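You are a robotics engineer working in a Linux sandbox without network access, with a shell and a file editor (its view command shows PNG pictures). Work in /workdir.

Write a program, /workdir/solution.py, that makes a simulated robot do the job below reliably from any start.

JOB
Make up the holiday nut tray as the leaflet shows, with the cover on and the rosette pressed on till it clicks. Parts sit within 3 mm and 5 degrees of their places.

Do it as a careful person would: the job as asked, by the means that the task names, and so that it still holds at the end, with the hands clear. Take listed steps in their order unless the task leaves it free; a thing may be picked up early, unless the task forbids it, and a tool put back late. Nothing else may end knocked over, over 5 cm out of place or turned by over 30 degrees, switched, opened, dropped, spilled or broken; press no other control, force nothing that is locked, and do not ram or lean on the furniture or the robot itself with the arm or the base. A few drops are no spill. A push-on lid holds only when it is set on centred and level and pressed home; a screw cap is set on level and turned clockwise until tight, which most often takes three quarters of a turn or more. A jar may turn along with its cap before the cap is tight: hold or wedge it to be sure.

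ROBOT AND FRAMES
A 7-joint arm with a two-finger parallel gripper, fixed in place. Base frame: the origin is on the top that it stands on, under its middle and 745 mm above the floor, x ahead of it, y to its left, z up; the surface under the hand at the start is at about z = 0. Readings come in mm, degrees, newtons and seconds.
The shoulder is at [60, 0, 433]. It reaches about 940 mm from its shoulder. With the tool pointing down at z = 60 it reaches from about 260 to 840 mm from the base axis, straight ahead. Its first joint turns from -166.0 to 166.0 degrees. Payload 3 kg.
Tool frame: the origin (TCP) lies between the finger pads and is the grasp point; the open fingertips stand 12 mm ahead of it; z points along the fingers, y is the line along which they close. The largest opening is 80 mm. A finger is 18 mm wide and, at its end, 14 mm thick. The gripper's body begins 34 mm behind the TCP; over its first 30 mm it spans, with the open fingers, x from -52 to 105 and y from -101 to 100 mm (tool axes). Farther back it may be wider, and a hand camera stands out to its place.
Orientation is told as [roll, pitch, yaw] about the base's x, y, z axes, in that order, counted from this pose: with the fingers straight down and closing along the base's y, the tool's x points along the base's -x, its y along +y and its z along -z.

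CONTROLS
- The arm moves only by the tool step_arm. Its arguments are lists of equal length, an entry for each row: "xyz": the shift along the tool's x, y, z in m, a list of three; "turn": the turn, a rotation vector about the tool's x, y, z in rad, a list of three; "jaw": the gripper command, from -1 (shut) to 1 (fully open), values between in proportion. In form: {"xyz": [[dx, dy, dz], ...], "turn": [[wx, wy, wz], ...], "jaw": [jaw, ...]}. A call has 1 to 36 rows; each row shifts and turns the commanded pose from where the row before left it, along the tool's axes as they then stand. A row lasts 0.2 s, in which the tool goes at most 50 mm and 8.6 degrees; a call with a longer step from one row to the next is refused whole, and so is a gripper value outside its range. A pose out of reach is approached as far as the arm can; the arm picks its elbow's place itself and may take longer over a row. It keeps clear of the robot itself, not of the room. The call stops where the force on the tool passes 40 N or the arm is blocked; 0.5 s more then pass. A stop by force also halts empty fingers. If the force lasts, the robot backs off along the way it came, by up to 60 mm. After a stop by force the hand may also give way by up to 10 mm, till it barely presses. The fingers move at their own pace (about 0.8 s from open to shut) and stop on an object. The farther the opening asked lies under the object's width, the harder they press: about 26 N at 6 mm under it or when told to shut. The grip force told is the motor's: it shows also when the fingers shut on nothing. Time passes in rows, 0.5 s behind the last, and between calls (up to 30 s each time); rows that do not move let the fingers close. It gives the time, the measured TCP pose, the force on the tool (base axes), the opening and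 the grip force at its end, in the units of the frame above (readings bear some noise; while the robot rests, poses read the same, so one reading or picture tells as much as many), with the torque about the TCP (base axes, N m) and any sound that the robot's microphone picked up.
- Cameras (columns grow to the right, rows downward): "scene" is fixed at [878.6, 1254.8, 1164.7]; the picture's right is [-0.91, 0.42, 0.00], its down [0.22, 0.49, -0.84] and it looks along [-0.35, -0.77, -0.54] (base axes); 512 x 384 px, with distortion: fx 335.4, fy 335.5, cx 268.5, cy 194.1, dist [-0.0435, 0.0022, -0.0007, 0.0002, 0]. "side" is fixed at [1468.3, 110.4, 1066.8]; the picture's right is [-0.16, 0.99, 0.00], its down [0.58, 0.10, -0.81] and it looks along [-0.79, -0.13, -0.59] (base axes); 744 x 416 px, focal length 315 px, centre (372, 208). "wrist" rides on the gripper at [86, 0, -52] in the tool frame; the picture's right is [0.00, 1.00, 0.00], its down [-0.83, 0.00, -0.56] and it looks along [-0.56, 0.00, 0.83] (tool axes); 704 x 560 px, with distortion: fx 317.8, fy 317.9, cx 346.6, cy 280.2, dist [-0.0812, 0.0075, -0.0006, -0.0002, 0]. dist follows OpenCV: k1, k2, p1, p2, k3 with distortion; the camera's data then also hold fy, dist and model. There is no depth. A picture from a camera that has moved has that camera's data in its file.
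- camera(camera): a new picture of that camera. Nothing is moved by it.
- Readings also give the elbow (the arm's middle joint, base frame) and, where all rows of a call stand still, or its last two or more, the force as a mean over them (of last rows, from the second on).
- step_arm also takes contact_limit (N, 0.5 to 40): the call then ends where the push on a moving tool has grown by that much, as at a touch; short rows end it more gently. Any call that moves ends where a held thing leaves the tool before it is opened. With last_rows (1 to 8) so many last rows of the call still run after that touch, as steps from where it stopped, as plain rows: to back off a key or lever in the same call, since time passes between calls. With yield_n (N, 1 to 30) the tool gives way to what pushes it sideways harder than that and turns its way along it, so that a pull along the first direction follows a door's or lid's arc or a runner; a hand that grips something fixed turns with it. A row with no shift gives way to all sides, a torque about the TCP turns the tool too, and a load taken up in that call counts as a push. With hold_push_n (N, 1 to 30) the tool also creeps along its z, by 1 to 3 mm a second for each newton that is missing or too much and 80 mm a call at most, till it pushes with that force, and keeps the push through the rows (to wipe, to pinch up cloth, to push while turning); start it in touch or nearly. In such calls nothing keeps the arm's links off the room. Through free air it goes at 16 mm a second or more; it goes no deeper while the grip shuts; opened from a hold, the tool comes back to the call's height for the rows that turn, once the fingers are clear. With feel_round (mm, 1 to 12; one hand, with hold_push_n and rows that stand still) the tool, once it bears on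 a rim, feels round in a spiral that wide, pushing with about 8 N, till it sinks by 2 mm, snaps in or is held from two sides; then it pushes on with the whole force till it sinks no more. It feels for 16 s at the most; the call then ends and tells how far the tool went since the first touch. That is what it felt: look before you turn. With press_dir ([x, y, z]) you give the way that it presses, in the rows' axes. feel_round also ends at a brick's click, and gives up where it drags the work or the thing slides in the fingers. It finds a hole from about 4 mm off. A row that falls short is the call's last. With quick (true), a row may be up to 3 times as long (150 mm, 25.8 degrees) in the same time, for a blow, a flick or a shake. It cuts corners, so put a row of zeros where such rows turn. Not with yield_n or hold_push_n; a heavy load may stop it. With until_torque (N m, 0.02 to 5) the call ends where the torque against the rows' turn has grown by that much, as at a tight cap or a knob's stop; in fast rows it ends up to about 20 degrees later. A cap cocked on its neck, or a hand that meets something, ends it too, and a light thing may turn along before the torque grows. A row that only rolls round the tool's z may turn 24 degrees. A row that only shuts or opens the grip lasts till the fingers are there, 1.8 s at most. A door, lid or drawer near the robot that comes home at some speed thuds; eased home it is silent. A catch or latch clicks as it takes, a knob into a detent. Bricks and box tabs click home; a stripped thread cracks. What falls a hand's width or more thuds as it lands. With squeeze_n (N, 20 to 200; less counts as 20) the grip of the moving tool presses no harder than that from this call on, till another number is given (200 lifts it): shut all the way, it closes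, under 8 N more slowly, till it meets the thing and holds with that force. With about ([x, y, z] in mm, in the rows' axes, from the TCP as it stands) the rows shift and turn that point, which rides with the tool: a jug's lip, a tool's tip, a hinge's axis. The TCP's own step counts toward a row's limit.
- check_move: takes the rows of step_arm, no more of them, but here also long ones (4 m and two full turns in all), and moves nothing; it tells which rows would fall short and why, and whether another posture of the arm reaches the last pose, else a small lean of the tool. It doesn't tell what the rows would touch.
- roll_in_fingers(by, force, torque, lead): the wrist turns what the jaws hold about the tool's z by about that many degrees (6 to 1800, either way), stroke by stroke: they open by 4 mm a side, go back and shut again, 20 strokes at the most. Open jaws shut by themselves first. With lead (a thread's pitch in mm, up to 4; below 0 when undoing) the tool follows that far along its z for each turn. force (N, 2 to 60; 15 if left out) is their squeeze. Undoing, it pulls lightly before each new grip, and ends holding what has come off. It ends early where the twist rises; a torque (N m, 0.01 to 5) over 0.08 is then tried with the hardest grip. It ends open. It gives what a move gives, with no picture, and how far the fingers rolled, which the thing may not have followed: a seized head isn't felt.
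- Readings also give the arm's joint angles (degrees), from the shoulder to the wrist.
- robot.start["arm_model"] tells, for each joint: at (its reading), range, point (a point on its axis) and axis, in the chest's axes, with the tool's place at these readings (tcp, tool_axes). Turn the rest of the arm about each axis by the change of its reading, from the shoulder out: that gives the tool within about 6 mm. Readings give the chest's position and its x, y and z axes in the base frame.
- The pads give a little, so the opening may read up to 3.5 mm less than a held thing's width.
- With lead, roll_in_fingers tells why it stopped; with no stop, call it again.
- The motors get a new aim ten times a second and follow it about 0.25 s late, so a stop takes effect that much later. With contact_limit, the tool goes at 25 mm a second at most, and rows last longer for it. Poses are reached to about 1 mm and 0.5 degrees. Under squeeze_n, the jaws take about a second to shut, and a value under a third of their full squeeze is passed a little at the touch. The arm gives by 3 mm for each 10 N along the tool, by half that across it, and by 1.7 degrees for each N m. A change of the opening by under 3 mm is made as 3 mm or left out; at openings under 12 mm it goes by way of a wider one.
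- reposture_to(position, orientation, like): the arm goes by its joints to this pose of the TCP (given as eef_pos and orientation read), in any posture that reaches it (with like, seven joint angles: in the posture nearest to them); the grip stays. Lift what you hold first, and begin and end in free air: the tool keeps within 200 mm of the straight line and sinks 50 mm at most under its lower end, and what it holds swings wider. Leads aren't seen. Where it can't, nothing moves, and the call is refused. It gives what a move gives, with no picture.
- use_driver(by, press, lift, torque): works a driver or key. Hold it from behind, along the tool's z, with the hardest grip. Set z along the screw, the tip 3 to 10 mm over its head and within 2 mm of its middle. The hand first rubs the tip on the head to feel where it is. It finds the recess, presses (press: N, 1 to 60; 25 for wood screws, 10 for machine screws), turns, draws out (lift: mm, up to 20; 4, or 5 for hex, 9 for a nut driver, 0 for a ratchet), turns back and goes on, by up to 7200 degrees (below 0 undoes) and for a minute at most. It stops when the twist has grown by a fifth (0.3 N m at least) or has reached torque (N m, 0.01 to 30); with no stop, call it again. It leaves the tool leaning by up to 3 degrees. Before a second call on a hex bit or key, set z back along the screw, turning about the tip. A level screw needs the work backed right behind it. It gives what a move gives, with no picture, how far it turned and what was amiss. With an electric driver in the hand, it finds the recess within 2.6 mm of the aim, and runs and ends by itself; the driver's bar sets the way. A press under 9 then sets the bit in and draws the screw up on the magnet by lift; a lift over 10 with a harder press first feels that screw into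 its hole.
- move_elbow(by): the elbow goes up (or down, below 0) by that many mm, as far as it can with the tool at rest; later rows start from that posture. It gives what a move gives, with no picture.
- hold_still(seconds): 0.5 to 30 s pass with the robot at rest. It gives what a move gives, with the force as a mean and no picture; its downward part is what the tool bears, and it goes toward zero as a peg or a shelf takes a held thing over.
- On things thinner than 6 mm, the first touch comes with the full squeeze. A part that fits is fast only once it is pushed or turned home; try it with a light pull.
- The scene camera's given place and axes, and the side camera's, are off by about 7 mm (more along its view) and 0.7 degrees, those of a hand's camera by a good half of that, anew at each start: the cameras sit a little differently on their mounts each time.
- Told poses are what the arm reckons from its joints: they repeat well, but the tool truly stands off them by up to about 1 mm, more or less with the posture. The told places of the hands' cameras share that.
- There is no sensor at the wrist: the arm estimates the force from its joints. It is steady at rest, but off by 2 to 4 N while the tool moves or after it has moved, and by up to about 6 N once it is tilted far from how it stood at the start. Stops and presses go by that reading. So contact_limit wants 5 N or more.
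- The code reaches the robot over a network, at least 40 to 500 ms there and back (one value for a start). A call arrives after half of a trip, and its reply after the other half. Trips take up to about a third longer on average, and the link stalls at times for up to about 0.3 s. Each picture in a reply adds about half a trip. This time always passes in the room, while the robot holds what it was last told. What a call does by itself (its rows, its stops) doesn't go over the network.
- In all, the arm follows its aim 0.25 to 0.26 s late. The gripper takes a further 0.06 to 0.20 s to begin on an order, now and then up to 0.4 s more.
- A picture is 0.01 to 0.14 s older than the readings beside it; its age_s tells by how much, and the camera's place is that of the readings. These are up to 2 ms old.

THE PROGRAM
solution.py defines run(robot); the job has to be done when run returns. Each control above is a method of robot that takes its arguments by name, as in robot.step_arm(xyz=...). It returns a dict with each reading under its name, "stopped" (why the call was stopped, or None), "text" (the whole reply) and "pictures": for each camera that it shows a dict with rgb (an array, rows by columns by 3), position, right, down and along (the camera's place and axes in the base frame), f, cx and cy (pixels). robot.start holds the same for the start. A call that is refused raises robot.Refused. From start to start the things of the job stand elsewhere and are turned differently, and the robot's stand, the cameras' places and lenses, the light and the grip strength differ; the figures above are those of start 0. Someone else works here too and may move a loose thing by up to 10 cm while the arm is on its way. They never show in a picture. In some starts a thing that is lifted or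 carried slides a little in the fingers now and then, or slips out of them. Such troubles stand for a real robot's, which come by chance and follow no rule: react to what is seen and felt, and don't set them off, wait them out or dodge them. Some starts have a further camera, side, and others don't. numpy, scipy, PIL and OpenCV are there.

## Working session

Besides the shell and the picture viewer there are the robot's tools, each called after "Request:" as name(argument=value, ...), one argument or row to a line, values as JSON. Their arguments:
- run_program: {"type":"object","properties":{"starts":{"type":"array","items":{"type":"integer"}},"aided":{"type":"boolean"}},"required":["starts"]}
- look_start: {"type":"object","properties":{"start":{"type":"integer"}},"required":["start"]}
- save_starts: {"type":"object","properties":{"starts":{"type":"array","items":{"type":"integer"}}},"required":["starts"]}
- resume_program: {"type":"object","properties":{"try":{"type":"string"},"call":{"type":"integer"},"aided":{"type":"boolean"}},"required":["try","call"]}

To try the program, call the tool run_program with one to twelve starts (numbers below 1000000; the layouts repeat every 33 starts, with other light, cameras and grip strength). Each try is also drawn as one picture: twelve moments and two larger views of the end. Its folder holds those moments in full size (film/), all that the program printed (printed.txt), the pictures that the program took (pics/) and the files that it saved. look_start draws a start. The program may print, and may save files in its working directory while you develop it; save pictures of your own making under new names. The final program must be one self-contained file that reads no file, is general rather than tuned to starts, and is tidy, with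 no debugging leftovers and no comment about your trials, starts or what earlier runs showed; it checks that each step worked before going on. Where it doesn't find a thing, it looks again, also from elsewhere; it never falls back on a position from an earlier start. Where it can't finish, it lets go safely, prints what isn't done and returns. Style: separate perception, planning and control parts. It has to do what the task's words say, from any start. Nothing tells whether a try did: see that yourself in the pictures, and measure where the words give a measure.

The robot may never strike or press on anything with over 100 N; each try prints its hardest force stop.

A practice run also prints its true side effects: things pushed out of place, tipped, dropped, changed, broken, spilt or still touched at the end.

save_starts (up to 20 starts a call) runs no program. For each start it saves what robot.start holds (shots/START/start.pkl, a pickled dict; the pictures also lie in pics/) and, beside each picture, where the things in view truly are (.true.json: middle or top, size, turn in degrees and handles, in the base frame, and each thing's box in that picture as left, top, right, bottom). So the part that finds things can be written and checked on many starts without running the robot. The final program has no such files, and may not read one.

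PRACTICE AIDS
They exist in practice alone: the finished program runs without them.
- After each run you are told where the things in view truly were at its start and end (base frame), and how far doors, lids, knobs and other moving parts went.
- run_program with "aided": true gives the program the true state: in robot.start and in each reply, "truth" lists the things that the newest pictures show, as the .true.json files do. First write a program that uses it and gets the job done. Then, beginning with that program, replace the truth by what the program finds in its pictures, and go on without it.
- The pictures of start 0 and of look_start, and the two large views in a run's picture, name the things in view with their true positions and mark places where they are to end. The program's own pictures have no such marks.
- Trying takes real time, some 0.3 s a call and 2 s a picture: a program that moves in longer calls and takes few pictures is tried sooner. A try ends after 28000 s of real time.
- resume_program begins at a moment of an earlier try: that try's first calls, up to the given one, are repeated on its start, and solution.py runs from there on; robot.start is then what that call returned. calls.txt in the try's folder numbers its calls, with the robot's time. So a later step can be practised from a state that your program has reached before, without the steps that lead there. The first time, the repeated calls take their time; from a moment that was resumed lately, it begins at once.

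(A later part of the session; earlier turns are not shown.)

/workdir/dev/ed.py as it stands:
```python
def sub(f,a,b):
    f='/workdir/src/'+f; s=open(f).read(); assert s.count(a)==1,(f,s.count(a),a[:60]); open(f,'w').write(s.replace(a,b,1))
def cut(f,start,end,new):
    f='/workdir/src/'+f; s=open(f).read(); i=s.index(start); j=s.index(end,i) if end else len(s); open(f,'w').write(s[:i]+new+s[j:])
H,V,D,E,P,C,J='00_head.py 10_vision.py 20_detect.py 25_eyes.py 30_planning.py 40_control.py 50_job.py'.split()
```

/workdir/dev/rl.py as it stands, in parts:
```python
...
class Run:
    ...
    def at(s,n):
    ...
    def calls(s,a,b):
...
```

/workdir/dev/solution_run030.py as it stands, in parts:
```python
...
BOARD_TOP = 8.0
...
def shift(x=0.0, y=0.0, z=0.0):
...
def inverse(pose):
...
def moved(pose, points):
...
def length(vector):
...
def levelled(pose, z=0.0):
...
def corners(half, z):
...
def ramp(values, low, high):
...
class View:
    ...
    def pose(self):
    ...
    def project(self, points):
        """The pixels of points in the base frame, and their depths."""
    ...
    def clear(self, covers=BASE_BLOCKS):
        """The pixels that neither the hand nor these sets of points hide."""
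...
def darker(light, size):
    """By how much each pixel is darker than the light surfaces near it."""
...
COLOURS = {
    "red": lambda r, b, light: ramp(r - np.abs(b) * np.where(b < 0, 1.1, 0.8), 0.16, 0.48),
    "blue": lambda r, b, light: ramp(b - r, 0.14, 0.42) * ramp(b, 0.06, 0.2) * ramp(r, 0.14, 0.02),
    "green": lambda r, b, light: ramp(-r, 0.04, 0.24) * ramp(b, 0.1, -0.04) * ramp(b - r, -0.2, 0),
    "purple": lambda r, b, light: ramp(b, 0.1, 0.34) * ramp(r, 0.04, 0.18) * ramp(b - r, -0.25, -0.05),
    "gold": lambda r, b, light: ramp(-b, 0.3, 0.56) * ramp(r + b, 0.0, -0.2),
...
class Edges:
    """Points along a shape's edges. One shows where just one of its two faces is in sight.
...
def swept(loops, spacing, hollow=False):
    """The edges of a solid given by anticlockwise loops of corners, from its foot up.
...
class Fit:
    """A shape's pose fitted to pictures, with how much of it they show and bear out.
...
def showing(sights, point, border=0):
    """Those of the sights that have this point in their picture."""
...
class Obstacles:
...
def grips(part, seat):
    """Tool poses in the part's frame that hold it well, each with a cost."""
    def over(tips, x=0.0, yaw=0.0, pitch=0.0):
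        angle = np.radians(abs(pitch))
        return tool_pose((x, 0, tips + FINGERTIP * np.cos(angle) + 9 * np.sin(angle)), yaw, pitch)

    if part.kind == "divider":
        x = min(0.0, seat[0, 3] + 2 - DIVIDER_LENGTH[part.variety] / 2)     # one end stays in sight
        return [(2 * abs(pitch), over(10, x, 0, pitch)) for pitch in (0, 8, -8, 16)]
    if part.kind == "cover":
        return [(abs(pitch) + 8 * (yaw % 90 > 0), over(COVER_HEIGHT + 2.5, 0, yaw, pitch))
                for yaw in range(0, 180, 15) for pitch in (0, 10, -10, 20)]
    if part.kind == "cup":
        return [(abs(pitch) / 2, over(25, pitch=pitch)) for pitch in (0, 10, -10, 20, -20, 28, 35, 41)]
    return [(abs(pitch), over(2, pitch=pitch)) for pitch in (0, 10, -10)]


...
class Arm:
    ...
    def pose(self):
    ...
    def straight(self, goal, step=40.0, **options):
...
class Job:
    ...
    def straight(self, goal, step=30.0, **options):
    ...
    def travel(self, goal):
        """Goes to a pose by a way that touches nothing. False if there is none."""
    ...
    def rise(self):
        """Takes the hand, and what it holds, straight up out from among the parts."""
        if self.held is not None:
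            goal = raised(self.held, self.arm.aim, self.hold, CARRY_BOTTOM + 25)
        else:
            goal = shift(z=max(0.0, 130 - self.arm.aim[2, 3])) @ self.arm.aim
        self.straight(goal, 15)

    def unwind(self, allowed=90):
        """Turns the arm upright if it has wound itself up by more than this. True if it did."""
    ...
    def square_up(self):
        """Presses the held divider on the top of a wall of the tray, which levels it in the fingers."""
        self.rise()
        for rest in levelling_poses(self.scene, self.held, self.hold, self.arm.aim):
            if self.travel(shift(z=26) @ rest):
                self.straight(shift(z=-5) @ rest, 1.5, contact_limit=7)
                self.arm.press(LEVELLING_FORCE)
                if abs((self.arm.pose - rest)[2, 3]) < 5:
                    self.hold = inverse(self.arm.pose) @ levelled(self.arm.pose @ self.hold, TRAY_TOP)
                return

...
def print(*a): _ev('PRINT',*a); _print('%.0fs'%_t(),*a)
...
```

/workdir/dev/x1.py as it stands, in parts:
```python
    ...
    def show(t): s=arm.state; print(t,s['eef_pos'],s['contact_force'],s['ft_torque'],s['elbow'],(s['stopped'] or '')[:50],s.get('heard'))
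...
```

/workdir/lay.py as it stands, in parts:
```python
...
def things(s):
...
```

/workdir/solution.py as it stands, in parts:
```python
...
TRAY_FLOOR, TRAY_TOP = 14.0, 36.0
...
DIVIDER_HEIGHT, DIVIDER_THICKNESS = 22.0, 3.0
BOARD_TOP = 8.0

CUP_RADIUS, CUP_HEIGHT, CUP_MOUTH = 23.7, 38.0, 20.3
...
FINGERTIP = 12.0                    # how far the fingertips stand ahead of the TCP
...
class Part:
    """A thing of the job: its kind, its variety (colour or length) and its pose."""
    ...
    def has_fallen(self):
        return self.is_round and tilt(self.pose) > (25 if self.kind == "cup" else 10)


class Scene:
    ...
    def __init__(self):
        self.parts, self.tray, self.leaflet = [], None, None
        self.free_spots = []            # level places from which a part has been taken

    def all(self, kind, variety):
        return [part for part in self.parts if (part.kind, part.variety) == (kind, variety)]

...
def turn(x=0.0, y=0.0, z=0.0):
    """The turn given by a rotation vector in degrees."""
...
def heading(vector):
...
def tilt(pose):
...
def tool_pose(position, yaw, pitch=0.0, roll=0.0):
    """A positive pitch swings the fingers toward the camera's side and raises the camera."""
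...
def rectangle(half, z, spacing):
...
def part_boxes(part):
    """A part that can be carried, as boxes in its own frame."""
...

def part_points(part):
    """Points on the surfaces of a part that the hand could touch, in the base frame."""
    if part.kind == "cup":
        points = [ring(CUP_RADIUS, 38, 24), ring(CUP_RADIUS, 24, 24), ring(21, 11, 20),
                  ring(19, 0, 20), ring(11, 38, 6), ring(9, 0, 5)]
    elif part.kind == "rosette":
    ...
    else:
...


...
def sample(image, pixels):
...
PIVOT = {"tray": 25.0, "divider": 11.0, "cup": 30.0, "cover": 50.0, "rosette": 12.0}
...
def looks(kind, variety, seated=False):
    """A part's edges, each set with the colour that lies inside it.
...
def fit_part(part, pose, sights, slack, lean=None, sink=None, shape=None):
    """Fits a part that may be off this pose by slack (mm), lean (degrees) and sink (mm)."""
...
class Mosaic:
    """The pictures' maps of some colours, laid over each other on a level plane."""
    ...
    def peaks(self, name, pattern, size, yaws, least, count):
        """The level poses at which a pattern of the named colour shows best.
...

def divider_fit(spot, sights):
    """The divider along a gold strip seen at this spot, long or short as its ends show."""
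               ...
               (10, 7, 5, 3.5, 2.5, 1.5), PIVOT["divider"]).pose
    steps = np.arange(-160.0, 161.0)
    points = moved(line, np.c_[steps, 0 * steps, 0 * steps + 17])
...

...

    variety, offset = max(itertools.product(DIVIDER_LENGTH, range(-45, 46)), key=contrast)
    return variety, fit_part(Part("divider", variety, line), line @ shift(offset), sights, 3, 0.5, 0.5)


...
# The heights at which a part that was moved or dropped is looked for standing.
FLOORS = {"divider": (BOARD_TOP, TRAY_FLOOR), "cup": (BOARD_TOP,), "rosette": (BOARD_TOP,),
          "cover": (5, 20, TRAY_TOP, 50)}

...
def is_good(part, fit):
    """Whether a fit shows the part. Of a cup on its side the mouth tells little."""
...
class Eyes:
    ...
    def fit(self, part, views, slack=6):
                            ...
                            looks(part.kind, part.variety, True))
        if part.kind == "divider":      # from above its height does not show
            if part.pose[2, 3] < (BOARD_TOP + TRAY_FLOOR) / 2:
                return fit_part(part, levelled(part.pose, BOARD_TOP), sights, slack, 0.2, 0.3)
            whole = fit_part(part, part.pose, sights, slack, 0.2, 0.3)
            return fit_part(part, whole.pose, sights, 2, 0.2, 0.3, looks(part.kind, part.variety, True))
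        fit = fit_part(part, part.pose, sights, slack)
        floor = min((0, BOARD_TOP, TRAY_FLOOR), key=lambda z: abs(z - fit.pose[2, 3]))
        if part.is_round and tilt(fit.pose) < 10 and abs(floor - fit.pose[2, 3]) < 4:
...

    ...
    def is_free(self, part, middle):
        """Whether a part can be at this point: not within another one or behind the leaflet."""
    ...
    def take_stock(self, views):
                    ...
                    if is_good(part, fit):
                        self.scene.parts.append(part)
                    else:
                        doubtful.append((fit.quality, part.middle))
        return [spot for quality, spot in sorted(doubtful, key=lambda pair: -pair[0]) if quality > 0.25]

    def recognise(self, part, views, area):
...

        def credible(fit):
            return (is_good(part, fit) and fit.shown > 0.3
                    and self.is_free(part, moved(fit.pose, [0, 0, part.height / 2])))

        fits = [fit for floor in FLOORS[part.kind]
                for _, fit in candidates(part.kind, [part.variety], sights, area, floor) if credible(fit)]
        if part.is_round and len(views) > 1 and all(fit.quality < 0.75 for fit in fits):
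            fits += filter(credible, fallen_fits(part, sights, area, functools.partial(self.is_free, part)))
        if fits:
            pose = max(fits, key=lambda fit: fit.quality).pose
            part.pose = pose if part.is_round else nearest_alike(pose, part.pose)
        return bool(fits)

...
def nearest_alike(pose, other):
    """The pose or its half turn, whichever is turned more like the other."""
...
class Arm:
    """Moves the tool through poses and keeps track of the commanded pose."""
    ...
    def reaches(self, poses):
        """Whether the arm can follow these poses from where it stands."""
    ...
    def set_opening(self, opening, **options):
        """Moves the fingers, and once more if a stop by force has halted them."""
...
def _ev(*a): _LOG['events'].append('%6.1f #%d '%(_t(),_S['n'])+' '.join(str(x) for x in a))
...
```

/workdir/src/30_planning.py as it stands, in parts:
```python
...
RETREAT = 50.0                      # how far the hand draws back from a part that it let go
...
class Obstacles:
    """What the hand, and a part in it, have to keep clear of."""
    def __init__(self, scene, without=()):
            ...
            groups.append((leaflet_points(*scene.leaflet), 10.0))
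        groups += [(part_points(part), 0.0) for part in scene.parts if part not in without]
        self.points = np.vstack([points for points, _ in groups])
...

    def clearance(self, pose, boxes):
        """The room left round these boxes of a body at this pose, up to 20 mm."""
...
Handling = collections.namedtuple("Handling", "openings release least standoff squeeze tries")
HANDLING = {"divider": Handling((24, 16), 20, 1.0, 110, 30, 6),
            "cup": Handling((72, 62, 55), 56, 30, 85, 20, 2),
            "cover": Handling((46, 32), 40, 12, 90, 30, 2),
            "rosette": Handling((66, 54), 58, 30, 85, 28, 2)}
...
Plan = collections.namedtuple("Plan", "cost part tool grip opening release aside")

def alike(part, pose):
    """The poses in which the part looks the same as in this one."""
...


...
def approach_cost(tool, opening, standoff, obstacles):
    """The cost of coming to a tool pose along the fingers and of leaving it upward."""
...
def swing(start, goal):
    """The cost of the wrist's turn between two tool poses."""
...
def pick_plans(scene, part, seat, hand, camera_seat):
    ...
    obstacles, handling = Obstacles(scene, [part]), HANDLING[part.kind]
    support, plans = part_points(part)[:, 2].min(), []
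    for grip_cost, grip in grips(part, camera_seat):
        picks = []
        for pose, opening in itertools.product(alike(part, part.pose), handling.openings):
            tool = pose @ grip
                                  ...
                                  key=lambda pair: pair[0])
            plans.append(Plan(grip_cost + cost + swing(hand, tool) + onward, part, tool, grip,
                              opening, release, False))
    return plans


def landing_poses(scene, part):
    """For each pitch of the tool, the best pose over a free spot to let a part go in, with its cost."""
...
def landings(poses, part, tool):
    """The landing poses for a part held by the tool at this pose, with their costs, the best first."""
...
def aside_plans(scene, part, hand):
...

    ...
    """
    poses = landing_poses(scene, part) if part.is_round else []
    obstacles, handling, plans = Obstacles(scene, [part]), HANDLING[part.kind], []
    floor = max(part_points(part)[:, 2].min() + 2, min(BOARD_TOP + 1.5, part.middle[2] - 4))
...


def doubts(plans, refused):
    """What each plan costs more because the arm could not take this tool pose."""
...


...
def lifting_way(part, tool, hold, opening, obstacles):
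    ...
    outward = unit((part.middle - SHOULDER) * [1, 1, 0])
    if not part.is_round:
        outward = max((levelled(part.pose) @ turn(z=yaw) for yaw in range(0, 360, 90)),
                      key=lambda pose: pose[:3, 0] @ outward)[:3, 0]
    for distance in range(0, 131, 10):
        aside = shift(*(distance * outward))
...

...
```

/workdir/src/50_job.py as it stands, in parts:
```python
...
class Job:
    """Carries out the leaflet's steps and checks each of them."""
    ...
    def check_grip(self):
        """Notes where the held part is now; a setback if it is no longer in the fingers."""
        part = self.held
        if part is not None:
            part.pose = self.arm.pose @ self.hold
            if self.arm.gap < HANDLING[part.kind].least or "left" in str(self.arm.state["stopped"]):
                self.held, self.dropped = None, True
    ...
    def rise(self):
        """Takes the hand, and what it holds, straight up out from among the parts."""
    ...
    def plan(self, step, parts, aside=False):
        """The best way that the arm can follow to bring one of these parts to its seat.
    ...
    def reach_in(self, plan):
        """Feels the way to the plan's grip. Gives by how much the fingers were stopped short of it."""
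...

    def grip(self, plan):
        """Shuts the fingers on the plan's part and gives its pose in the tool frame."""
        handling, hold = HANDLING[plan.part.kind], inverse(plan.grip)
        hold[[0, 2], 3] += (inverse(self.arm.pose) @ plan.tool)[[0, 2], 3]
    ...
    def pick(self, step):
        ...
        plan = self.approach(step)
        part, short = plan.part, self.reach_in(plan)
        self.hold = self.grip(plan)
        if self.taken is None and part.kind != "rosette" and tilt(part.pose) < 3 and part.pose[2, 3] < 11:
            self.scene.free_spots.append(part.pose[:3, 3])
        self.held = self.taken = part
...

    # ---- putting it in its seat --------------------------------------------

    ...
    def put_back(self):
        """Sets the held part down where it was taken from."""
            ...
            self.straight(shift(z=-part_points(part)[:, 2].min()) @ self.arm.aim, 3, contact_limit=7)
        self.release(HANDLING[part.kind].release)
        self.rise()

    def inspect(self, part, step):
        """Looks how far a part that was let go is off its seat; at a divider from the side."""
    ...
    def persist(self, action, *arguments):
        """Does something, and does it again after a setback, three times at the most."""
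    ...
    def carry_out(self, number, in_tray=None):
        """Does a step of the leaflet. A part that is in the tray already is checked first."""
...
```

```bash
cd /workdir; W=165 ./ev 030_start48 85 365 'check|stock|plan|PRESS|PRINT|  fit .*cup' | sed 's/doubt [^ ]* //; s/the force on the tool passed its limit at/LIMIT/; s/(the readings are from af//' ; ./sum 030_start42; grep 'SITS red' runs/030_start42/events.txt | sed 's/, /,/g' | cut -c1-150
```

```text
 85.1 #47 fit long divider q0.75 [0.99,0.67,0.58] shown1.00 moved [0.1,-0.2,0.5,0.2,-0.1,0] err[1,-0.7,0] tilt 0.0/0 dyaw -0.1
 100.7 #55 hand long divider q0.49 [0.81,0,0.67] slid [-0.3,0.3,-0.2,0,0,-0.1] err[0,-0.4,4.1] tilt 0.1/1 dyaw 0.0 gap 2.2
 100.7 #55 fit tray q0.97 [0.97] shown0.84 moved [-0.1,-0.1,0,0,0,0] err[0.4,-1.2,0] tilt 0.0/0 dyaw 0.3
 118.8 #60 stop row 8: contact [454.5,20.6,40.8] F [0.7,-0.9,-2.9] gap 2.2
 125.8 #64 stop row 18: contact [499.4,-20.6,65.3] F [1.1,-0.6,-0.7] gap 1.8
 137.0 #69 hand long divider q0.49 [0.79,0,0.67] slid [-0.2,0.2,-0.1,0,0,0.1] err[-0.3,-0.6,5.6] tilt 0.0/0 dyaw 0.2 gap 1.8
 137.0 #69 fit tray q0.94 [0.94] shown0.83 moved [-0.2,-0.3,0,0,0,0] err[0.3,-0.8,0] tilt 0.0/0 dyaw 0.3
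 155.0 #74 stop row 6: contact [454.3,20.8,42.8] F [1.8,-0.4,-2.5] gap 1.8
 161.4 #78 stop row 18: contact [499.3,-20.3,65] F [-0.9,-0.9,-0.1] gap 1.8
 168.8 #80 stop row 2: LIMIT 40 N  [499.7,-20.5,64.9] F [0.5,-0.9,-1.3] gap 1.8
 172.2 #83 hand long divider q0.49 [0.79,0,0.67] slid [0.1,0,-0.1,0,0,-0.1] err[-0.4,-0.8,5.3] tilt 0.1/0 dyaw -0.6 gap 1.8
 172.2 #83 fit tray q0.95 [0.95] shown0.83 moved [0,0,-0.1,0,0,0] err[0.3,-0.8,0] tilt 0.0/0 dyaw 0.3
 190.4 #88 stop row 7: contact [454.3,20.6,42.7] F [-0.6,-0.1,-2] gap 1.8
 197.2 #92 stop row 19: contact [499.2,-20.3,64.9] F [-0.7,-1.1,-0.4] gap 1.8
 204.6 #94 stop row 2: LIMIT 40 N  [499.1,-20.5,64.8] F [-3.4,-0.7,-0.6] gap 1.8
 208.0 #97 hand long divider q0.50 [0.83,0,0.67] slid [0.2,0.2,-0.1,0,0,0] err[0.6,-0.3,5.6] tilt 0.2/0 dyaw 0.2 gap 1.8
 208.0 #97 fit tray q0.94 [0.94] shown0.83 moved [-0.2,0,0.4,0,0,0] err[0.5,-0.6,0.3] tilt 0.0/0 dyaw 0.3
 226.1 #102 stop row 5: LIMIT 40 N  [454.7,20.8,42.8] F [-2.2,1.3,-1] gap 1.8
 232.2 #106 stop row 17: contact [498.8,-21.3,64.8] F [-1,1.1,1] gap 1.8
 243.5 #111 hand long divider q0.50 [0.83,0,0.67] slid [-0.3,-0.2,-0.1,0,0,0] err[-0.3,-0.1,5.6] tilt 0.4/0 dyaw -0.5 gap 1.8
 243.5 #111 fit tray q0.96 [0.96] shown0.84 moved [0.1,0.1,-0.1,0,0,0] err[0.6,-0.8,0.2] tilt 0.0/0 dyaw 0.3
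 261.9 #116 stop row 6: contact [454.6,21.2,42.6] F [-1.1,-0.6,-2] gap 1.8
 268.4 #120 stop row 18: contact [498.9,-20.9,64.7] F [0.1,-1.1,0.2] gap 1.8
 279.8 #125 hand long divider q0.48 [0.77,0,0.67] slid [0.2,0.1,-0.1,0,0,0] err[-0.2,-0.6,8.2] tilt 0.0/0 dyaw -0.7 gap 1.8
 279.8 #125 fit tray q0.96 [0.96] shown0.84 moved [0,0,-0.1,0,0,0] err[0.6,-0.8,0.1] tilt 0.0/0 dyaw 0.3
 297.9 #130 stop row 5: contact [454.6,20.4,44.6] F [-3.1,0,0.2] gap 1.8
 304.3 #134 stop row 16: contact [499.6,-20.8,66.6] F [-0.8,-0.1,2.2] gap 1.8
 317.3 #139 stop row 17: contact [603.6,159.2,45.3] F [0,-0.4,-2.1] gap 1.8
 327.4 #145 fit long divider q0.77 [0.99,0.67,0.67] shown1.00 moved [-1.2,0.1,0.2,-0.1,0,0.2] err[0.3,-0.7,0] tilt 0.0/0 dyaw -0.0
 343.0 #153 hand long divider q0.67 [0.96,0.38,0.67] slid [-0.1,0.4,-0.1,0,0,-0.1] err[0.6,-0.4,-0.2] tilt 0.2/0 dyaw -0.1 gap 2.5
 343.0 #153 fit tray q0.97 [0.97] shown0.84 moved [0,0.1,0,0,0,0] err[0.6,-0.9,0.1] tilt 0.0/0 dyaw 0.3
 362.2 #159 stop row 11: contact [454.4,20.6,35.6] F [0.8,-1.2,-0.9] gap 2.5
== 030_start42 layout 9  749.8 #
    290.2 #153 SITS red cup 2.3 q0.95 [0.94,0.95] shown1.00 [-2.3,-0.7,0.2,0.2,0.3,-0] err[-0.2,0.2,0.4] tilt 0.4/0
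    307.1 #162 NUDGE True
    436.7 #234 SITS white cup 1.7 q0.95 [0.95,0.95] shown1.00 [-1.7,-0.9,0.3,-0.4,0.3,0] err[-0.5,0.5,0.2] tilt 0.5/0
    453.0 #243 NUDGE True
    522.6 #287 SITS white cup 1.7 q0.95 [0.95,0.95] shown1.00 [-1.3,-1.2,0.2,-0.1,0.2,0] err[-0.7,0.4,0.4] tilt 0.2/0
    539.6 #296 NUDGE True
    582.2 #323 fit blue cup q0.00 [0,0] shown1.00 moved [0,0,0,-0,0,-0] err[-59.4,-7.1,0] tilt 0.0/0
    582.2 #323 recognise blue cup True 1 [534.7,524.7,19.4] err[-0.3,-0.3,0.4] tilt 0.4/0
    582.2 #323 fit red cup q0.00 [0,0] shown0.00 moved [0,0,0,0,0,0] err[-0.2,-0.5,-0.1] tilt 16.4/17
    586.9 #327 fit red cup q0.00 [0,0] shown0.00 moved [0,0,0,0,0,0] err[-0.2,-0.5,-0.1] tilt 16.4/17
    651.3 #363 SITS red cup 2.4 q0.91 [0.86,0.95] shown1.00 [-1.1,-2.5,0.4,-0.4,0.6,0] err[-0.6,0.8,0.1] tilt 0.7/0
    667.7 #372 NUDGE True
    677.7 #381 SITS white cup 1.9 q0.96 [0.95,0.98] shown1.89 [1.8,-1.2,0.5,-0,-0.6,0] err[-1.1,-0.1,-0] tilt 0.6/0
    731.6 #413 hand rosette q0.84 [0.84] slid [-4.1,0.3,-1.7,0.1,14.2,-0] doubt [0.8,0.7,0.4,1.7,1.7,0] err[-0.8,-2.2,-2.9] tilt 14.5/2 gap 40.2
    734.1 #416 hand rosette q0.88 [0.88] slid [1.9,0.3,1.2,-0.1,-6.6,0] doubt [0.8,0.6,0.5,1.6,1.9,0] err[-1,-1.2,-2.2] tilt 6.5/14 gap 40.2
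 290.2 #153 SITS red cup 2.3 q0.95 [0.94,0.95] shown1.00 [-2.3,-0.7,0.2,0.2,0.3,-0.0] err[-0.2,0.2,0.4] tilt 0.4/0
 308.8 #165 SITS red cup 1.4 q0.95 [0.94,0.95] shown1.00 [-0.3,-1.3,0.2,0.2,0.3,0.0] err[0.0,0.3,0.6] tilt 0.3/0
 651.3 #363 SITS red cup 2.4 q0.91 [0.86,0.95] shown1.00 [-1.1,-2.5,0.4,-0.4,0.6,0.0] err[-0.6,0.8,0.1] tilt 0.7/0
 669.4 #375 SITS red cup 1.2 q0.94 [0.92,0.95] shown1.00 [0.1,-1.5,0.4,-0.6,0.5,-0.0] err[-0.7,0.5,0.4] tilt 0.8/0
 677.7 #381 SITS red cup 1.4 q0.93 [0.95,0.91] shown1.94 [-0.2,-1.1,0.6,0.4,0.9,-0.0] err[0.0,-0.2,0.0] tilt 1.0/0
 677.7 #381 SITS red cup 1.2 q0.95 [0.92,0.98] shown1.94 [0.7,-1.4,0.5,-0.6,-0.2,-0.0] err[-0.6,-0.2,-0.0] tilt 0.7/0
```

```bash
cd /workdir/dev; python3 - <<'EOF'
from rl import *
R=Run('030_start48'); R.calls(64,67); R.calls(78,82); R.calls(101,103)
import pickle
for n,name,kw,r in R.log['calls']:
    if n in (80,): print(r['stopped'])
EOF
grep PRESS ../runs/030_start48/events.txt | head -1
```

```text
64 130.1 23 {'contact_limit': 7} [499.4, -20.6, 65.3] [0.0, -0.2, 47.3] F [1.1, -0.6, -0.7] T [0.23, 0.0, -0.13] gap 1.8 stopped in row 18: the force on the tool changed by as much  
65 133.0 10 {'hold_push_n': 18.0, 'press_dir': [0.003490651415223732, 0.0, 0.9999939076577904]} [499.9, -20.7, 65.0] [-0.1, -0.1, 47.3] F [-2.7, -0.7, 17.2] T [0.11, 0.11, -0.12] gap 1.8  
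66 134.8 5 {} [498.7, -20.8, 102.7] [0.1, 0.0, 47.3] F [-0.7, -2.0, -0.5] T [0.42, 0.13, -0.17] gap 1.8  
78 165.9 23 {'contact_limit': 7} [499.3, -20.3, 65.0] [0.0, -0.1, 47.5] F [-0.9, -0.9, -0.1] T [0.18, 0.09, -0.24] gap 1.8 stopped in row 18: the force on the tool changed by as much  
79 168.8 10 {'hold_push_n': 18.0, 'press_dir': [0.0017453283658983088, 0.0, 0.9999984769132877]} [499.8, -20.5, 64.9] [-0.1, -0.1, 47.5] F [-4.7, -0.5, 18.0] T [0.34, 0.03, -0.11] gap 1.8  
80 169.9 5 {} [499.7, -20.5, 64.9] [0.0, 0.0, 47.5] F [0.5, -0.9, -1.3] T [0.31, 0.05, -0.24] gap 1.8 stopped in row 2: the force on the tool passed its limit at  
82 172.2 5 {} [454.2, 20.9, 84.1] [0.0, -0.1, 47.4] F [-0.4, -1.5, -1.7] T [0.14, -0.02, -0.13] gap 1.8  
101 226.1 34 {'contact_limit': 12} [454.7, 20.9, 45.6] [0.0, -0.1, 47.2] F [-0.8, 0.1, 1.5] T [0.02, -0.04, -0.05] gap 1.8  
102 227.8 11 {'contact_limit': 9} [454.7, 20.8, 42.8] [0.1, -0.1, 47.2] F [-2.2, 1.3, -1.0] T [-0.09, -0.12, -0.28] gap 1.8 stopped in row 5: the force on the tool passed its limit at  
103 230.0 7 {} [455.1, 20.9, 110.5] [0.1, -0.1, 47.2] F [-0.2, 0.1, -0.7] T [0.14, 0.09, -0.21] gap 1.8  
stopped in row 2: the force on the tool passed its limit at 40 N (the readings are from after the stop); the commanded pose is now the measured one
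 133.0 #65 PRESS finger_force: 33.9 joint angles: [-6.5, 34.0, 1.5, 142.2, -11.1, 3.8, -41.4] elbow: [304.0, -25.0, 649.0] joints allow a turn about the tool's z of: [220.0, -210.0] chest position: [-0.1, 0.1, 433.0] chest axes: [[1.0, 0.0, 0.0003], [0.0, 1.0, 0.0], [-0.0003, 0.0, 1.0]]
```

```bash
cd /workdir/dev; cat > e1.py <<'EOF'
from ed import *
sub(P,'over(10, x, 0, pitch)','over(5, x, 0, pitch)')
sub(J,'if abs((self.arm.pose - rest)[2, 3]) < 5:','if -4 < (self.arm.pose - rest)[2, 3] < 14:      # it may have slid down in the fingers')
sub(J,'''        self.straight(goal, 15)

''','''        if not self.straight(goal, 15):
            self.straight(goal, 15)

''')
sub(J,'if self.travel(shift(z=26) @ rest):','if self.travel(shift(z=30) @ rest):')
EOF
python3 e1.py; cd ..; ./mk; cd dev; python3 - <<'EOF'
from rl import *
R=Run('030_start45')
# views of the emptied long rack
for n,r in R.v.items():
    v,sc,e=R.at(n) if n<160 else (None,None,None)
    if v is None: break
    px,d=v.project(np.array([591.,145,10]))
    if d>20 and 100<px[0]<700 and 100<px[1]<560: print(n,px,d,sum(p.placed for p in sc.parts),v.pose[:3,3])
EOF
```

```text
2348 lines
7 [260.98 234.7 ] 440.8156619629991 0 [421.37 254.2  462.54]
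10 [463.54 250.95] 450.05905386420244 0 [500.86  38.61 462.34]
13 [677.18 151.76] 397.8832403583402 0 [ 461.17 -187.05  462.94]
22 [157.75 525.76] 687.3516786438206 0 [  17.74 -473.18  464.61]
28 [241.88 153.54] 400.66910498907043 0 [533.39 -42.86 465.51]
31 [573.59 162.08] 403.49156038774305 0 [425.33 304.25 464.01]
37 [266.88 380.6 ] 329.9640347298982 0 [498.35 -54.5  294.67]
40 [469.1  418.12] 346.1008242053665 0 [404.98   0.69 293.78]
43 [570.35 214.15] 266.9353106493057 0 [452.01  98.65 294.18]
47 [360.63 295.15] 201.73771385212197 0 [536.7  224.75 189.71]
55 [439.89 512.39] 249.25517593328698 0 [433.08 -64.22 134.69]
65 [228.94 357.2 ] 286.74517502399 0 [ 562.98 -100.47  220.27]
69 [366.68 297.82] 204.2028626534642 1 [640.31  55.17 188.61]
77 [368.33 513.21] 250.3069906353285 1 [391.98 -25.03 135.68]
87 [187.66 305.91] 252.56483968265314 1 [523.87 -60.78 220.47]
99 [125.8  345.14] 155.9105263311936 2 [564.03 -15.21 133.98]
109 [367.8  397.14] 320.23064137573704 2 [441.19 -58.9  219.96]
131 [447.34 429.91] 354.6907671356112 3 [354.26 -59.79 220.16]
143 [488.85 437.71] 217.3230250582887 4 [506.68 -29.83 148.97]
151 [486.91 416.41] 222.41194679479008 4 [528.17  -7.94 183.53]
```

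```bash
cd /workdir/dev; python3 - <<'EOF'
from rl import *
R=Run('030_start45')
ims=[]
for n,box in ((69,(170,120,570,460)),(143,(300,280,700,620)),(99,(0,150,400,490)),(87,(30,140,430,480))):
    v,sc,e=R.at(n); x0,y0,x1,y1=box
    ims.append(cv2.resize(v.rgb[y0:y1,x0:x1],None,fx=1.6,fy=1.6,interpolation=cv2.INTER_CUBIC))
cv2.imwrite('/tmp/a.png',np.vstack([np.hstack(ims[:2]),np.hstack(ims[2:])])[...,::-1])
EOF
```

```text
(no output)
```

View /tmp/a.png

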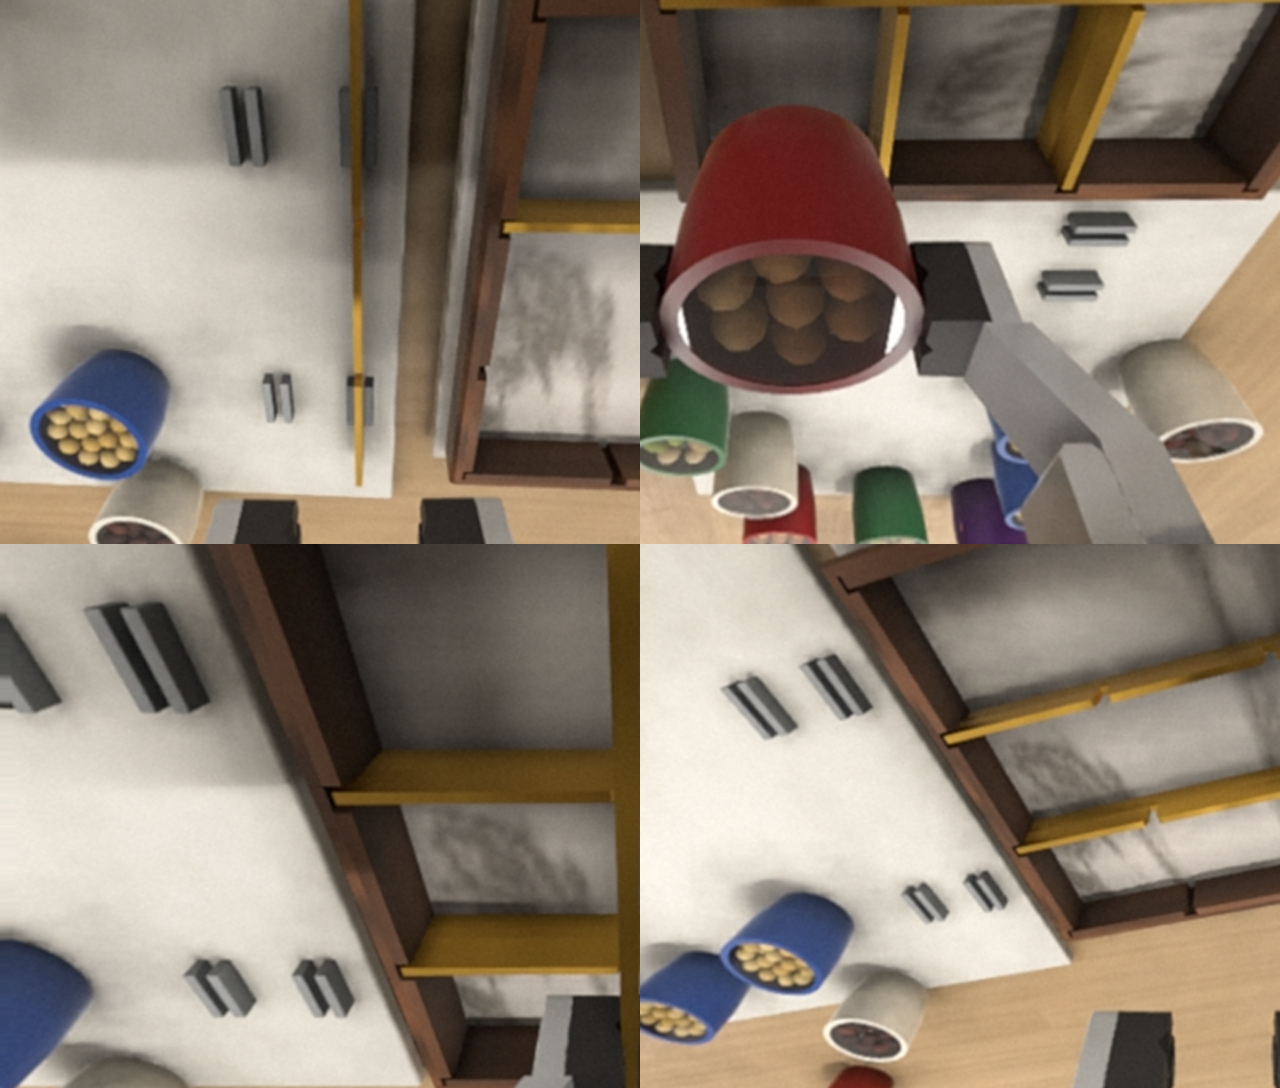

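```bash
cd /workdir/dev; python3 - <<'EOF'
from rl import *
COLOURS['dark']=lambda r,b,l: ramp(darker(l,60),0.15,0.5)
for run in ('030_start45','024_start58'):
  R=Run(run)
  first=[n for n,r in R.v.items() if any(p[0]=='divider' for p in r['parts'])][0]
  v,sc,e=R.at(first); racks=[p for p in sc.parts if p.kind=='divider']
  last=[n for n,r in R.v.items() if sum(p[3] for p in r['parts'])>=4]
  views=[R.at(n)[0] for n in last]
  for p in racks:
    for side in (1,-1):
        pose=levelled(p.pose,BOARD_TOP)@shift(side*(62 if p.variety=='long' else 56))
        S=[(v,v.clear()) for v in views]; S=sorted(showing(S,pose[:3,3],-60),key=lambda s:length(s[0].pose[:3,3]-pose[:3,3]))[:8]
        best=[]
        for hx in (10,12,14):
          for hy in (5.5,6.25,7):
            for h in (8,10,12):
                f=Fit([(Edges(swept([corners((hx,hy),0),corners((hx,hy),h)],1.5)),'dark')],pose,S,[4,1,0.01,.01,.01,.01],(4,2.5,1.5,.5))
                best.append((round(f.quality,2),hx,hy,h,np.round(moved(inverse(levelled(p.pose,BOARD_TOP)),f.pose[:3,3])[:2],1).tolist()))
        print(p,side,len(S),sorted(best)[::-1][:2])
EOF
```

```text
short divider 1 8 [(np.float64(0.74), 12, 6.25, 8, [59.9, -0.1]), (np.float64(0.67), 12, 5.5, 8, [59.8, -0.1])]
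short divider -1 8 [(np.float64(0.67), 12, 6.25, 8, [-59.8, -0.7]), (np.float64(0.63), 12, 5.5, 10, [-59.5, -1.0])]
short divider 1 6 [(np.float64(0.88), 12, 6.25, 8, [59.9, -0.2]), (np.float64(0.82), 12, 5.5, 8, [59.8, -0.2])]
short divider -1 7 [(np.float64(0.81), 12, 6.25, 8, [-59.9, -0.5]), (np.float64(0.79), 12, 5.5, 8, [-60.1, -0.3])]
long divider 1 8 [(np.float64(0.74), 12, 6.25, 8, [59.9, 0.0]), (np.float64(0.72), 12, 5.5, 8, [59.9, 0.3])]
long divider -1 8 [(np.float64(0.69), 12, 6.25, 8, [-59.6, 0.2]), (np.float64(0.68), 12, 5.5, 8, [-59.6, 0.2])]
long divider 1 8 [(np.float64(0.69), 12, 6.25, 8, [60.2, -0.1]), (np.float64(0.61), 12, 5.5, 8, [60.0, 0.1])]
long divider -1 8 [(np.float64(0.69), 12, 6.25, 8, [-59.5, -0.1]), (np.float64(0.59), 12, 5.5, 8, [-59.5, 0.4])]
long divider 1 8 [(np.float64(0.88), 12, 6.25, 8, [60.1, -0.1]), (np.float64(0.86), 12, 5.5, 8, [60.1, -0.6])]
long divider -1 8 [(np.float64(0.93), 12, 6.25, 8, [-60.0, 0.1]), (np.float64(0.92), 12, 5.5, 8, [-60.0, -0.1])]
long divider 1 8 [(np.float64(0.83), 12, 6.25, 8, [60.0, -0.2]), (np.float64(0.8), 12, 5.5, 8, [60.1, -0.3])]
long divider -1 8 [(np.float64(0.84), 12, 5.5, 8, [-59.8, 0.3]), (np.float64(0.81), 12, 6.25, 8, [-59.8, 0.5])]
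short divider 1 8 [(np.float64(0.73), 12, 6.25, 8, [60.2, 0.4]), (np.float64(0.7), 12, 5.5, 8, [60.3, -0.1])]
short divider -1 8 [(np.float64(0.79), 12, 6.25, 8, [-59.8, 0.1]), (np.float64(0.73), 12, 5.5, 10, [-59.7, 0.3])]
short divider 1 8 [(np.float64(0.79), 12, 6.25, 8, [59.7, 0.2]), (np.float64(0.78), 12, 5.5, 8, [59.9, -0.0])]
short divider -1 8 [(np.float64(0.87), 12, 5.5, 8, [-59.9, -0.3]), (np.float64(0.86), 12, 6.25, 8, [-60.0, 0.1])]
```

```bash
cd /workdir; cp -r src dev/src_before_fallen; cd dev; cat > e1.py <<'EOF'
from ed import *
sub(H,'BOARD_TOP = 8.0\n','''NOTCH = {"long": (32.0, 16.5), "short": (28.5, 5.5)}    # a notch's middle: along, and over the foot
BOARD_TOP = 8.0
HOLDER_HALF, HOLDER_HEIGHT = (12.0, 6.1), 8.0
HOLDER_OFFSET = 60.0                # a divider's rack is two holders, this far from its middle
''')
sub(H,'''        return self.is_round and tilt(self.pose) > (25 if self.kind == "cup" else 10)
''','''        return tilt(self.pose) > {"cup": 25, "rosette": 10, "divider": 30}.get(self.kind, 180)

    @property
    def is_racked(self):
        """Whether it is a divider that stands upright on a board."""
        return self.kind == "divider" and tilt(self.pose) < 6 and abs(self.pose[2, 3] - BOARD_TOP) < 3.5
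''')
sub(H,'''has been taken

''','''has been taken
        self.racks = []                 # the poses in which the dividers were found

''')
sub(H,'def part_points(part):','''def rack_points(rack):
    holder = rectangle(HOLDER_HALF, HOLDER_HEIGHT, 6)
    return np.vstack([moved(rack @ shift(side * HOLDER_OFFSET), holder) for side in (1, -1)])


def part_points(part):''')

cut(D,'def divider_fit(spot, sights):','    steps = np.arange(-160.0','''def divider_fit(spot, sights, loose=False):
    """The divider along a gold strip seen at this spot, long or short as its ends show.

    A loose one may lie higher or lower than the spot, and aslant.
    """
    spread = [0.01, 12, 12, 15, 8, 8] if loose else [0.01, 10, 1, 1, 1, 6]
    line = Fit(looks("divider", "short")[:1], spot, sights, spread,
               (14,) * loose + (10, 7, 5, 3.5, 2.5, 1.5), PIVOT["divider"]).pose
''')
sub(D,'''    return variety, fit_part(Part("divider", variety, line), line @ shift(offset), sights, 3, 0.5, 0.5)
''','''    lean = sink = 5 if loose else 0.5
    return variety, fit_part(Part("divider", variety, line), line @ shift(offset), sights, 3, lean, sink)


def notched(pose, variety, sights):
    """A divider's pose, or that with its long edges swapped, as the pictures show its notches."""
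    along, over_foot = NOTCH[variety]
    probes = np.array([[(side * along + step, 0, over_foot) for step in (-8, 0, 8)] for side in (1, -1)])

    def contrast(pose):
        total = 0.0
        for view, clear in sights:
            pixels, depth = view.project(moved(pose, probes))
            rgb = np.log(sample(view.smooth, pixels) + 20)
            seen = (sample(clear, pixels) * (depth > 20)).min(axis=1)
            total += seen @ length(rgb[:, [0, 2]] - rgb[:, [1]]).min(axis=1)
        return total

    return max(pose, pose @ shift(z=DIVIDER_HEIGHT) @ turn(x=180), key=contrast)


def loose_divider_fits(divider, sights, area):
    """Fits of a divider that may stand or lie anywhere, also across other things."""
    fits = []
    for z in (8, 26, 44):
        mosaic = Mosaic(sights, area, z, 3, ["gold"])
        for spot, roll in itertools.product(mosaic.peaks("gold", strip_pattern, 96, range(0, 180, 3), 0.2, 6),
                                            (0, 90)):
            near = showing(sights, spot[:3, 3], 60)
            variety, fit = divider_fit(spot @ shift(z=z) @ turn(x=roll) @ shift(z=-DIVIDER_HEIGHT / 2), near, True)
            if variety == divider.variety and fit.shown > 1:
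                if tilt(fit.pose) > 30:
                    fit.pose = notched(fit.pose, variety, near)
                fits.append(fit)
    return fits
''')

sub(E,'''FLOORS = {"divider": (BOARD_TOP, TRAY_FLOOR), "cup": (BOARD_TOP,), "rosette": (BOARD_TOP,),
          "cover": (5, 20, TRAY_TOP, 50)}''','''FLOORS = {"divider": (), "cup": (BOARD_TOP,), "rosette": (BOARD_TOP,), "cover": (5, 20, TRAY_TOP, 50)}''')
cut(E,'        if part.kind == "divider":      # from above','        fit = fit_part(part, part.pose, sights, slack)','''        if part.kind == "divider":      # from above its height does not show
            pose = levelled(part.pose, BOARD_TOP) if part.is_racked else part.pose
            whole = fit_part(part, pose, sights, slack, 0.2, 0.3)
            if part.is_racked or part.has_fallen:
                return whole
            return fit_part(part, whole.pose, sights, 2, 0.2, 0.3, looks(part.kind, part.variety, True))
''')
sub(E,'''                        self.scene.parts.append(part)
''','''                        self.scene.parts.append(part)
                        self.scene.racks += [levelled(part.pose, BOARD_TOP)] * (kind == "divider")
''')
cut(E,'        def credible(fit):','        fits = [fit for floor','''        def credible(fit):
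            probes = [(x, 0, part.height / 2) for x in ((-70, 70) if part.kind == "divider" else (0,))]
            return (is_good(part, fit) and fit.shown > 0.3
                    and any(self.is_free(part, point) for point in moved(fit.pose, probes)))

''')
sub(E,'''        if fits:
            pose = max(fits''','''        if part.kind == "divider" and len(views) > 1:
            fits += filter(credible, loose_divider_fits(part, sights, area))
        if fits:
            pose = max(fits''')
sub(E,'''            part.pose = pose if part.is_round else nearest_alike(pose, part.pose)
        return bool(fits)''','''            part.pose = pose if part.is_round else nearest_alike(pose, part.pose)
        return bool(fits)''')

sub(P,'''        groups += [(part_points(part), 0.0) for part''','''        groups += [(rack_points(rack), 0.0) for rack in scene.racks]
        groups += [(part_points(part), 0.0) for part''')
sub(P,'''            "cup": Handling((72''','''            "fallen divider": Handling((44, 36), 40, 15, 110, 30, 0),
            "cup": Handling((72''')
sub(P,'def alike(part, pose):','''def handling_of(part):
    return HANDLING["fallen divider" if part.kind == "divider" and part.has_fallen else part.kind]


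def alike(part, pose):''')
sub(P,'''    support, plans = part_points(part)[:, 2].min(), []
''','''    support, plans = part_points(part)[:, 2].min(), []
    # The divider farther from the tray goes first: its rack has room to stand a fallen one up.
    bonus = length(part.middle - scene.tray.middle) if part.kind == "divider" else 0
''')
sub(P,'''Plan(grip_cost + cost + swing(hand, tool) + onward, part, tool, grip,
                              opening''','''Plan(grip_cost + cost + swing(hand, tool) + onward - bonus, part, tool, grip,
                              opening''')
sub(P,'def doubts(plans, refused):','''def leaning_poses(scene, divider, hold):
    """Ways to stand up a divider that is held by its edges, with their costs, the best first.

    Let go with its top edge on an empty rack, its foot drops to the board. Fingers that
    close on it between the holders then push it upright. Each way is the pose of the tool
    for letting go, that for closing, and the pose in which the divider then stands.
    """
    obstacles, found = Obstacles(scene, [divider]), []
    for rack in scene.racks:
        rack = rack if (rack[:3, 3] - scene.tray.middle) @ rack[:3, 1] > 0 else rack @ turn(z=180)
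        lying = rack @ shift(0, HOLDER_HALF[1] + DIVIDER_HEIGHT - 6, HOLDER_HEIGHT + 1.5) @ turn(x=90)
        release = min((pose @ inverse(hold) for pose in alike(divider, lying)), key=lambda pose: pose[2, 2])
        standing = rack @ shift(0, HOLDER_HALF[1] + DIVIDER_THICKNESS / 2)
        closing = min((standing @ tool_pose((0, 0, FINGERTIP + 2), yaw) for yaw in (0, 180)),
                      key=lambda pose: -pose[:3, 0] @ release[:3, 0])
        cost = sum(approach_cost(pose, HANDLING["fallen divider"].release, RETREAT, obstacles)
                   for pose in (release, closing))
        if cost < np.inf and obstacles.clearance(shift(z=3) @ release @ hold, part_boxes(divider)) > 1:
            found.append((cost + length(rack[:3, 3] - divider.middle) / 50, release, closing, standing))
    return sorted(found, key=lambda way: way[0])


def pinch_plans(scene, divider, hand):
    """Ways to take a fallen divider by its edges and bring it to a rack."""
    obstacles, handling, plans = Obstacles(scene, [divider]), handling_of(divider), []
    lengthwise, across = divider.pose[:3, 0], divider.pose[:3, 2]
    slope, roll = np.degrees(np.arcsin([-lengthwise[2], across[2]]))
    side = np.sign(np.cross(lengthwise, across)[2])
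    frame = shift(*divider.middle) @ turn(z=heading(lengthwise)) @ turn(y=slope) \\
        @ turn(x=side * np.clip(roll, -20, 20))
    for x, yaw, opening in itertools.product(range(-36, 37, 9), (0, 180), handling.openings):
        tool = frame @ tool_pose((x, 0, FINGERTIP + 0.5), yaw)
        cost = approach_cost(tool, opening, handling.standoff, obstacles)
        ways_on = leaning_poses(scene, divider, inverse(tool) @ divider.pose) if cost < np.inf else []
        for onward, release, _, _ in ways_on[:1]:
            cost += abs(x) / 4 + handling.openings[0] - opening + swing(hand, tool) + swing(tool, release)
            plans.append(Plan(cost + onward, divider, tool, inverse(divider.pose) @ tool, opening, release, True))
    return plans


def doubts(plans, refused):''')
sub(P,'''    poses = landing_poses(scene, part) if part.is_round else []
''','''    if not part.is_round:
        return pinch_plans(scene, part, hand) if part.has_fallen else []
    poses = landing_poses(scene, part)
''')

sub(J,'self.arm.gap < HANDLING[part.kind].least or','self.arm.gap < handling_of(part).least or')
sub(J,'handling, hold = HANDLING[plan.part.kind], inverse(plan.grip)','handling, hold = handling_of(plan.part), inverse(plan.grip)')
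sub(J,'''        part, short = plan.part, self.reach_in(plan)
''','''        part, short = plan.part, self.reach_in(plan)
        if part.kind == "divider" and plan.aside:
            self.touch_down(4)
''')
sub(J,'''    def grip(self, plan):''','''    def touch_down(self, depth):
        """Goes on along the fingers by this much, or till they are just clear of what they meet."""
        if not self.straight(self.arm.aim @ shift(z=depth), 1, contact_limit=6):
            self.straight(self.arm.aim @ shift(z=-0.5))

    def grip(self, plan):''')
sub(J,'''        part = self.held
        options = landings(''','''        part = self.held
        if part.kind == "divider" and part.has_fallen:
            return self.stand_up()
        options = landings(''')
sub(J,'''    # ---- putting it in its seat''','''    def stand_up(self):
        """Leans the divider that is held by its edges on a rack, and pushes it upright there."""
        divider, opening = self.held, handling_of(self.held).release
        for _, release, closing, standing in leaning_poses(self.scene, divider, self.hold):
            if self.travel(shift(z=55) @ release) and self.arm.reaches([release, closing]):
                break
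        else:
            return self.put_back()
        if self.straight(shift(z=8) @ release, 3, contact_limit=7):
            self.straight(shift(z=-2) @ release, 1, contact_limit=5)
        self.release(opening)
        self.dropped = True
        self.straight(shift(z=4) @ closing, 2, contact_limit=7)
        self.touch_down(8)
        self.arm.set_opening(0, squeeze_n=HANDLING["divider"].squeeze)
        if HANDLING["divider"].least < self.arm.gap < 2 * DIVIDER_THICKNESS:
            divider.pose, self.dropped = standing, False
        self.arm.set_opening(HANDLING["divider"].release if self.arm.gap < 10 else opening)
        self.straight(self.arm.aim @ shift(z=-RETREAT), 8)
        self.rise()

    # ---- putting it in its seat''')
sub(J,'''        self.release(HANDLING[part.kind].release)
        self.rise()

    def inspect''','''        self.release(handling_of(part).release)
        self.rise()

    def inspect''')
sub(J,'''if self.taken is None and part.kind != "rosette" and tilt(part.pose) < 3''','''if self.taken is None and part.kind != "rosette" and tilt(part.pose) < 3''')
EOF
python3 e1.py; cd ..; ./mk; cat > dev/drop.txt <<'EOF'
_rows=Arm.rows; _D=dict(arm=False,seen=set())
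def _rows2(s,poses):
    r=_rows(s,poses)
    if _D['arm'] and _D['arm']!='check' and len(poses)>6 and _D.get('go'):
        k=max(1,min(len(poses)-6,int(len(poses)*_D['arm']))); r['jaw'][k:k+3]=[-0.75]*3; _D['arm']=False; _ev('INJECT drop row',k,len(poses))
    return r
Arm.rows=_rows2
_fo=Arm.follow
def _fo2(s,poses,**k):
    _D['go']=True
    try: return _fo(s,poses,**k)
    finally: _D['go']=False
Arm.follow=_fo2
_hv=Job.hover
def _hover(s,step):
    if id(s.held) not in _D['seen']:
        _D['seen'].add(id(s.held)); _D['arm']=[0.1,0.3,0.5,0.7][(len(_D['seen'])+int(s.scene.tray.pose[0,3]))%4]
    return _hv(s,step)
Job.hover=_hover
ATTEMPTS=6
def _all(s):
    s.persist(s.get_bearings); s.persist(s.make_room,40)
    for i in range(4): s.carry_out(i)
Job.do_all=_all
EOF
cat dev/drop.txt >> solution.py; python3 -c "import solution"; grep -n "HANDLING\[" src/50_job.py src/30_planning.py | cut -c1-150
```

```text
2484 lines
src/50_job.py:226:        plan, standoff = self.plan(step, parts), shift(z=-HANDLING[step.kind].standoff)
src/50_job.py:248:        self.move(paced([self.arm.aim, plan.tool @ shift(z=-0.8 * HANDLING[plan.part.kind].standoff), near], 25))
src/50_job.py:305:        self.release(HANDLING[part.kind].openings[0])
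src/50_job.py:326:        self.arm.set_opening(0, squeeze_n=HANDLING["divider"].squeeze)
src/50_job.py:327:        if HANDLING["divider"].least < self.arm.gap < 2 * DIVIDER_THICKNESS:
src/50_job.py:329:        self.arm.set_opening(HANDLING["divider"].release if self.arm.gap < 10 else opening)
src/50_job.py:391:        self.release(HANDLING[step.kind].release)
src/50_job.py:477:        self.release(HANDLING["cup"].release)
src/50_job.py:538:                        last_try = tries + (HANDLING[step.kind].tries if self.pick(step) else 0)
src/30_planning.py:210:    return HANDLING["fallen divider" if part.kind == "divider" and part.has_fallen else part.kind]
src/30_planning.py:257:    costed = [(approach_cost(pose @ grip, HANDLING[part.kind].release, RETREAT, obstacles), pose)
src/30_planning.py:264:    obstacles, handling = Obstacles(scene, [part]), HANDLING[part.kind]
src/30_planning.py:297:        costs = [approach_cost(pose, HANDLING[part.kind].openings[0], RETREAT, obstacles) for pose in poses]
src/30_planning.py:321:    obstacles, handling, plans = Obstacles(scene, [part]), HANDLING[part.kind], []
src/30_planning.py:357:        cost = sum(approach_cost(pose, HANDLING["fallen divider"].release, RETREAT, obstacles)
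src/30_planning.py:393:    before = plan.tool @ shift(z=-HANDLING[plan.part.kind].standoff)
```

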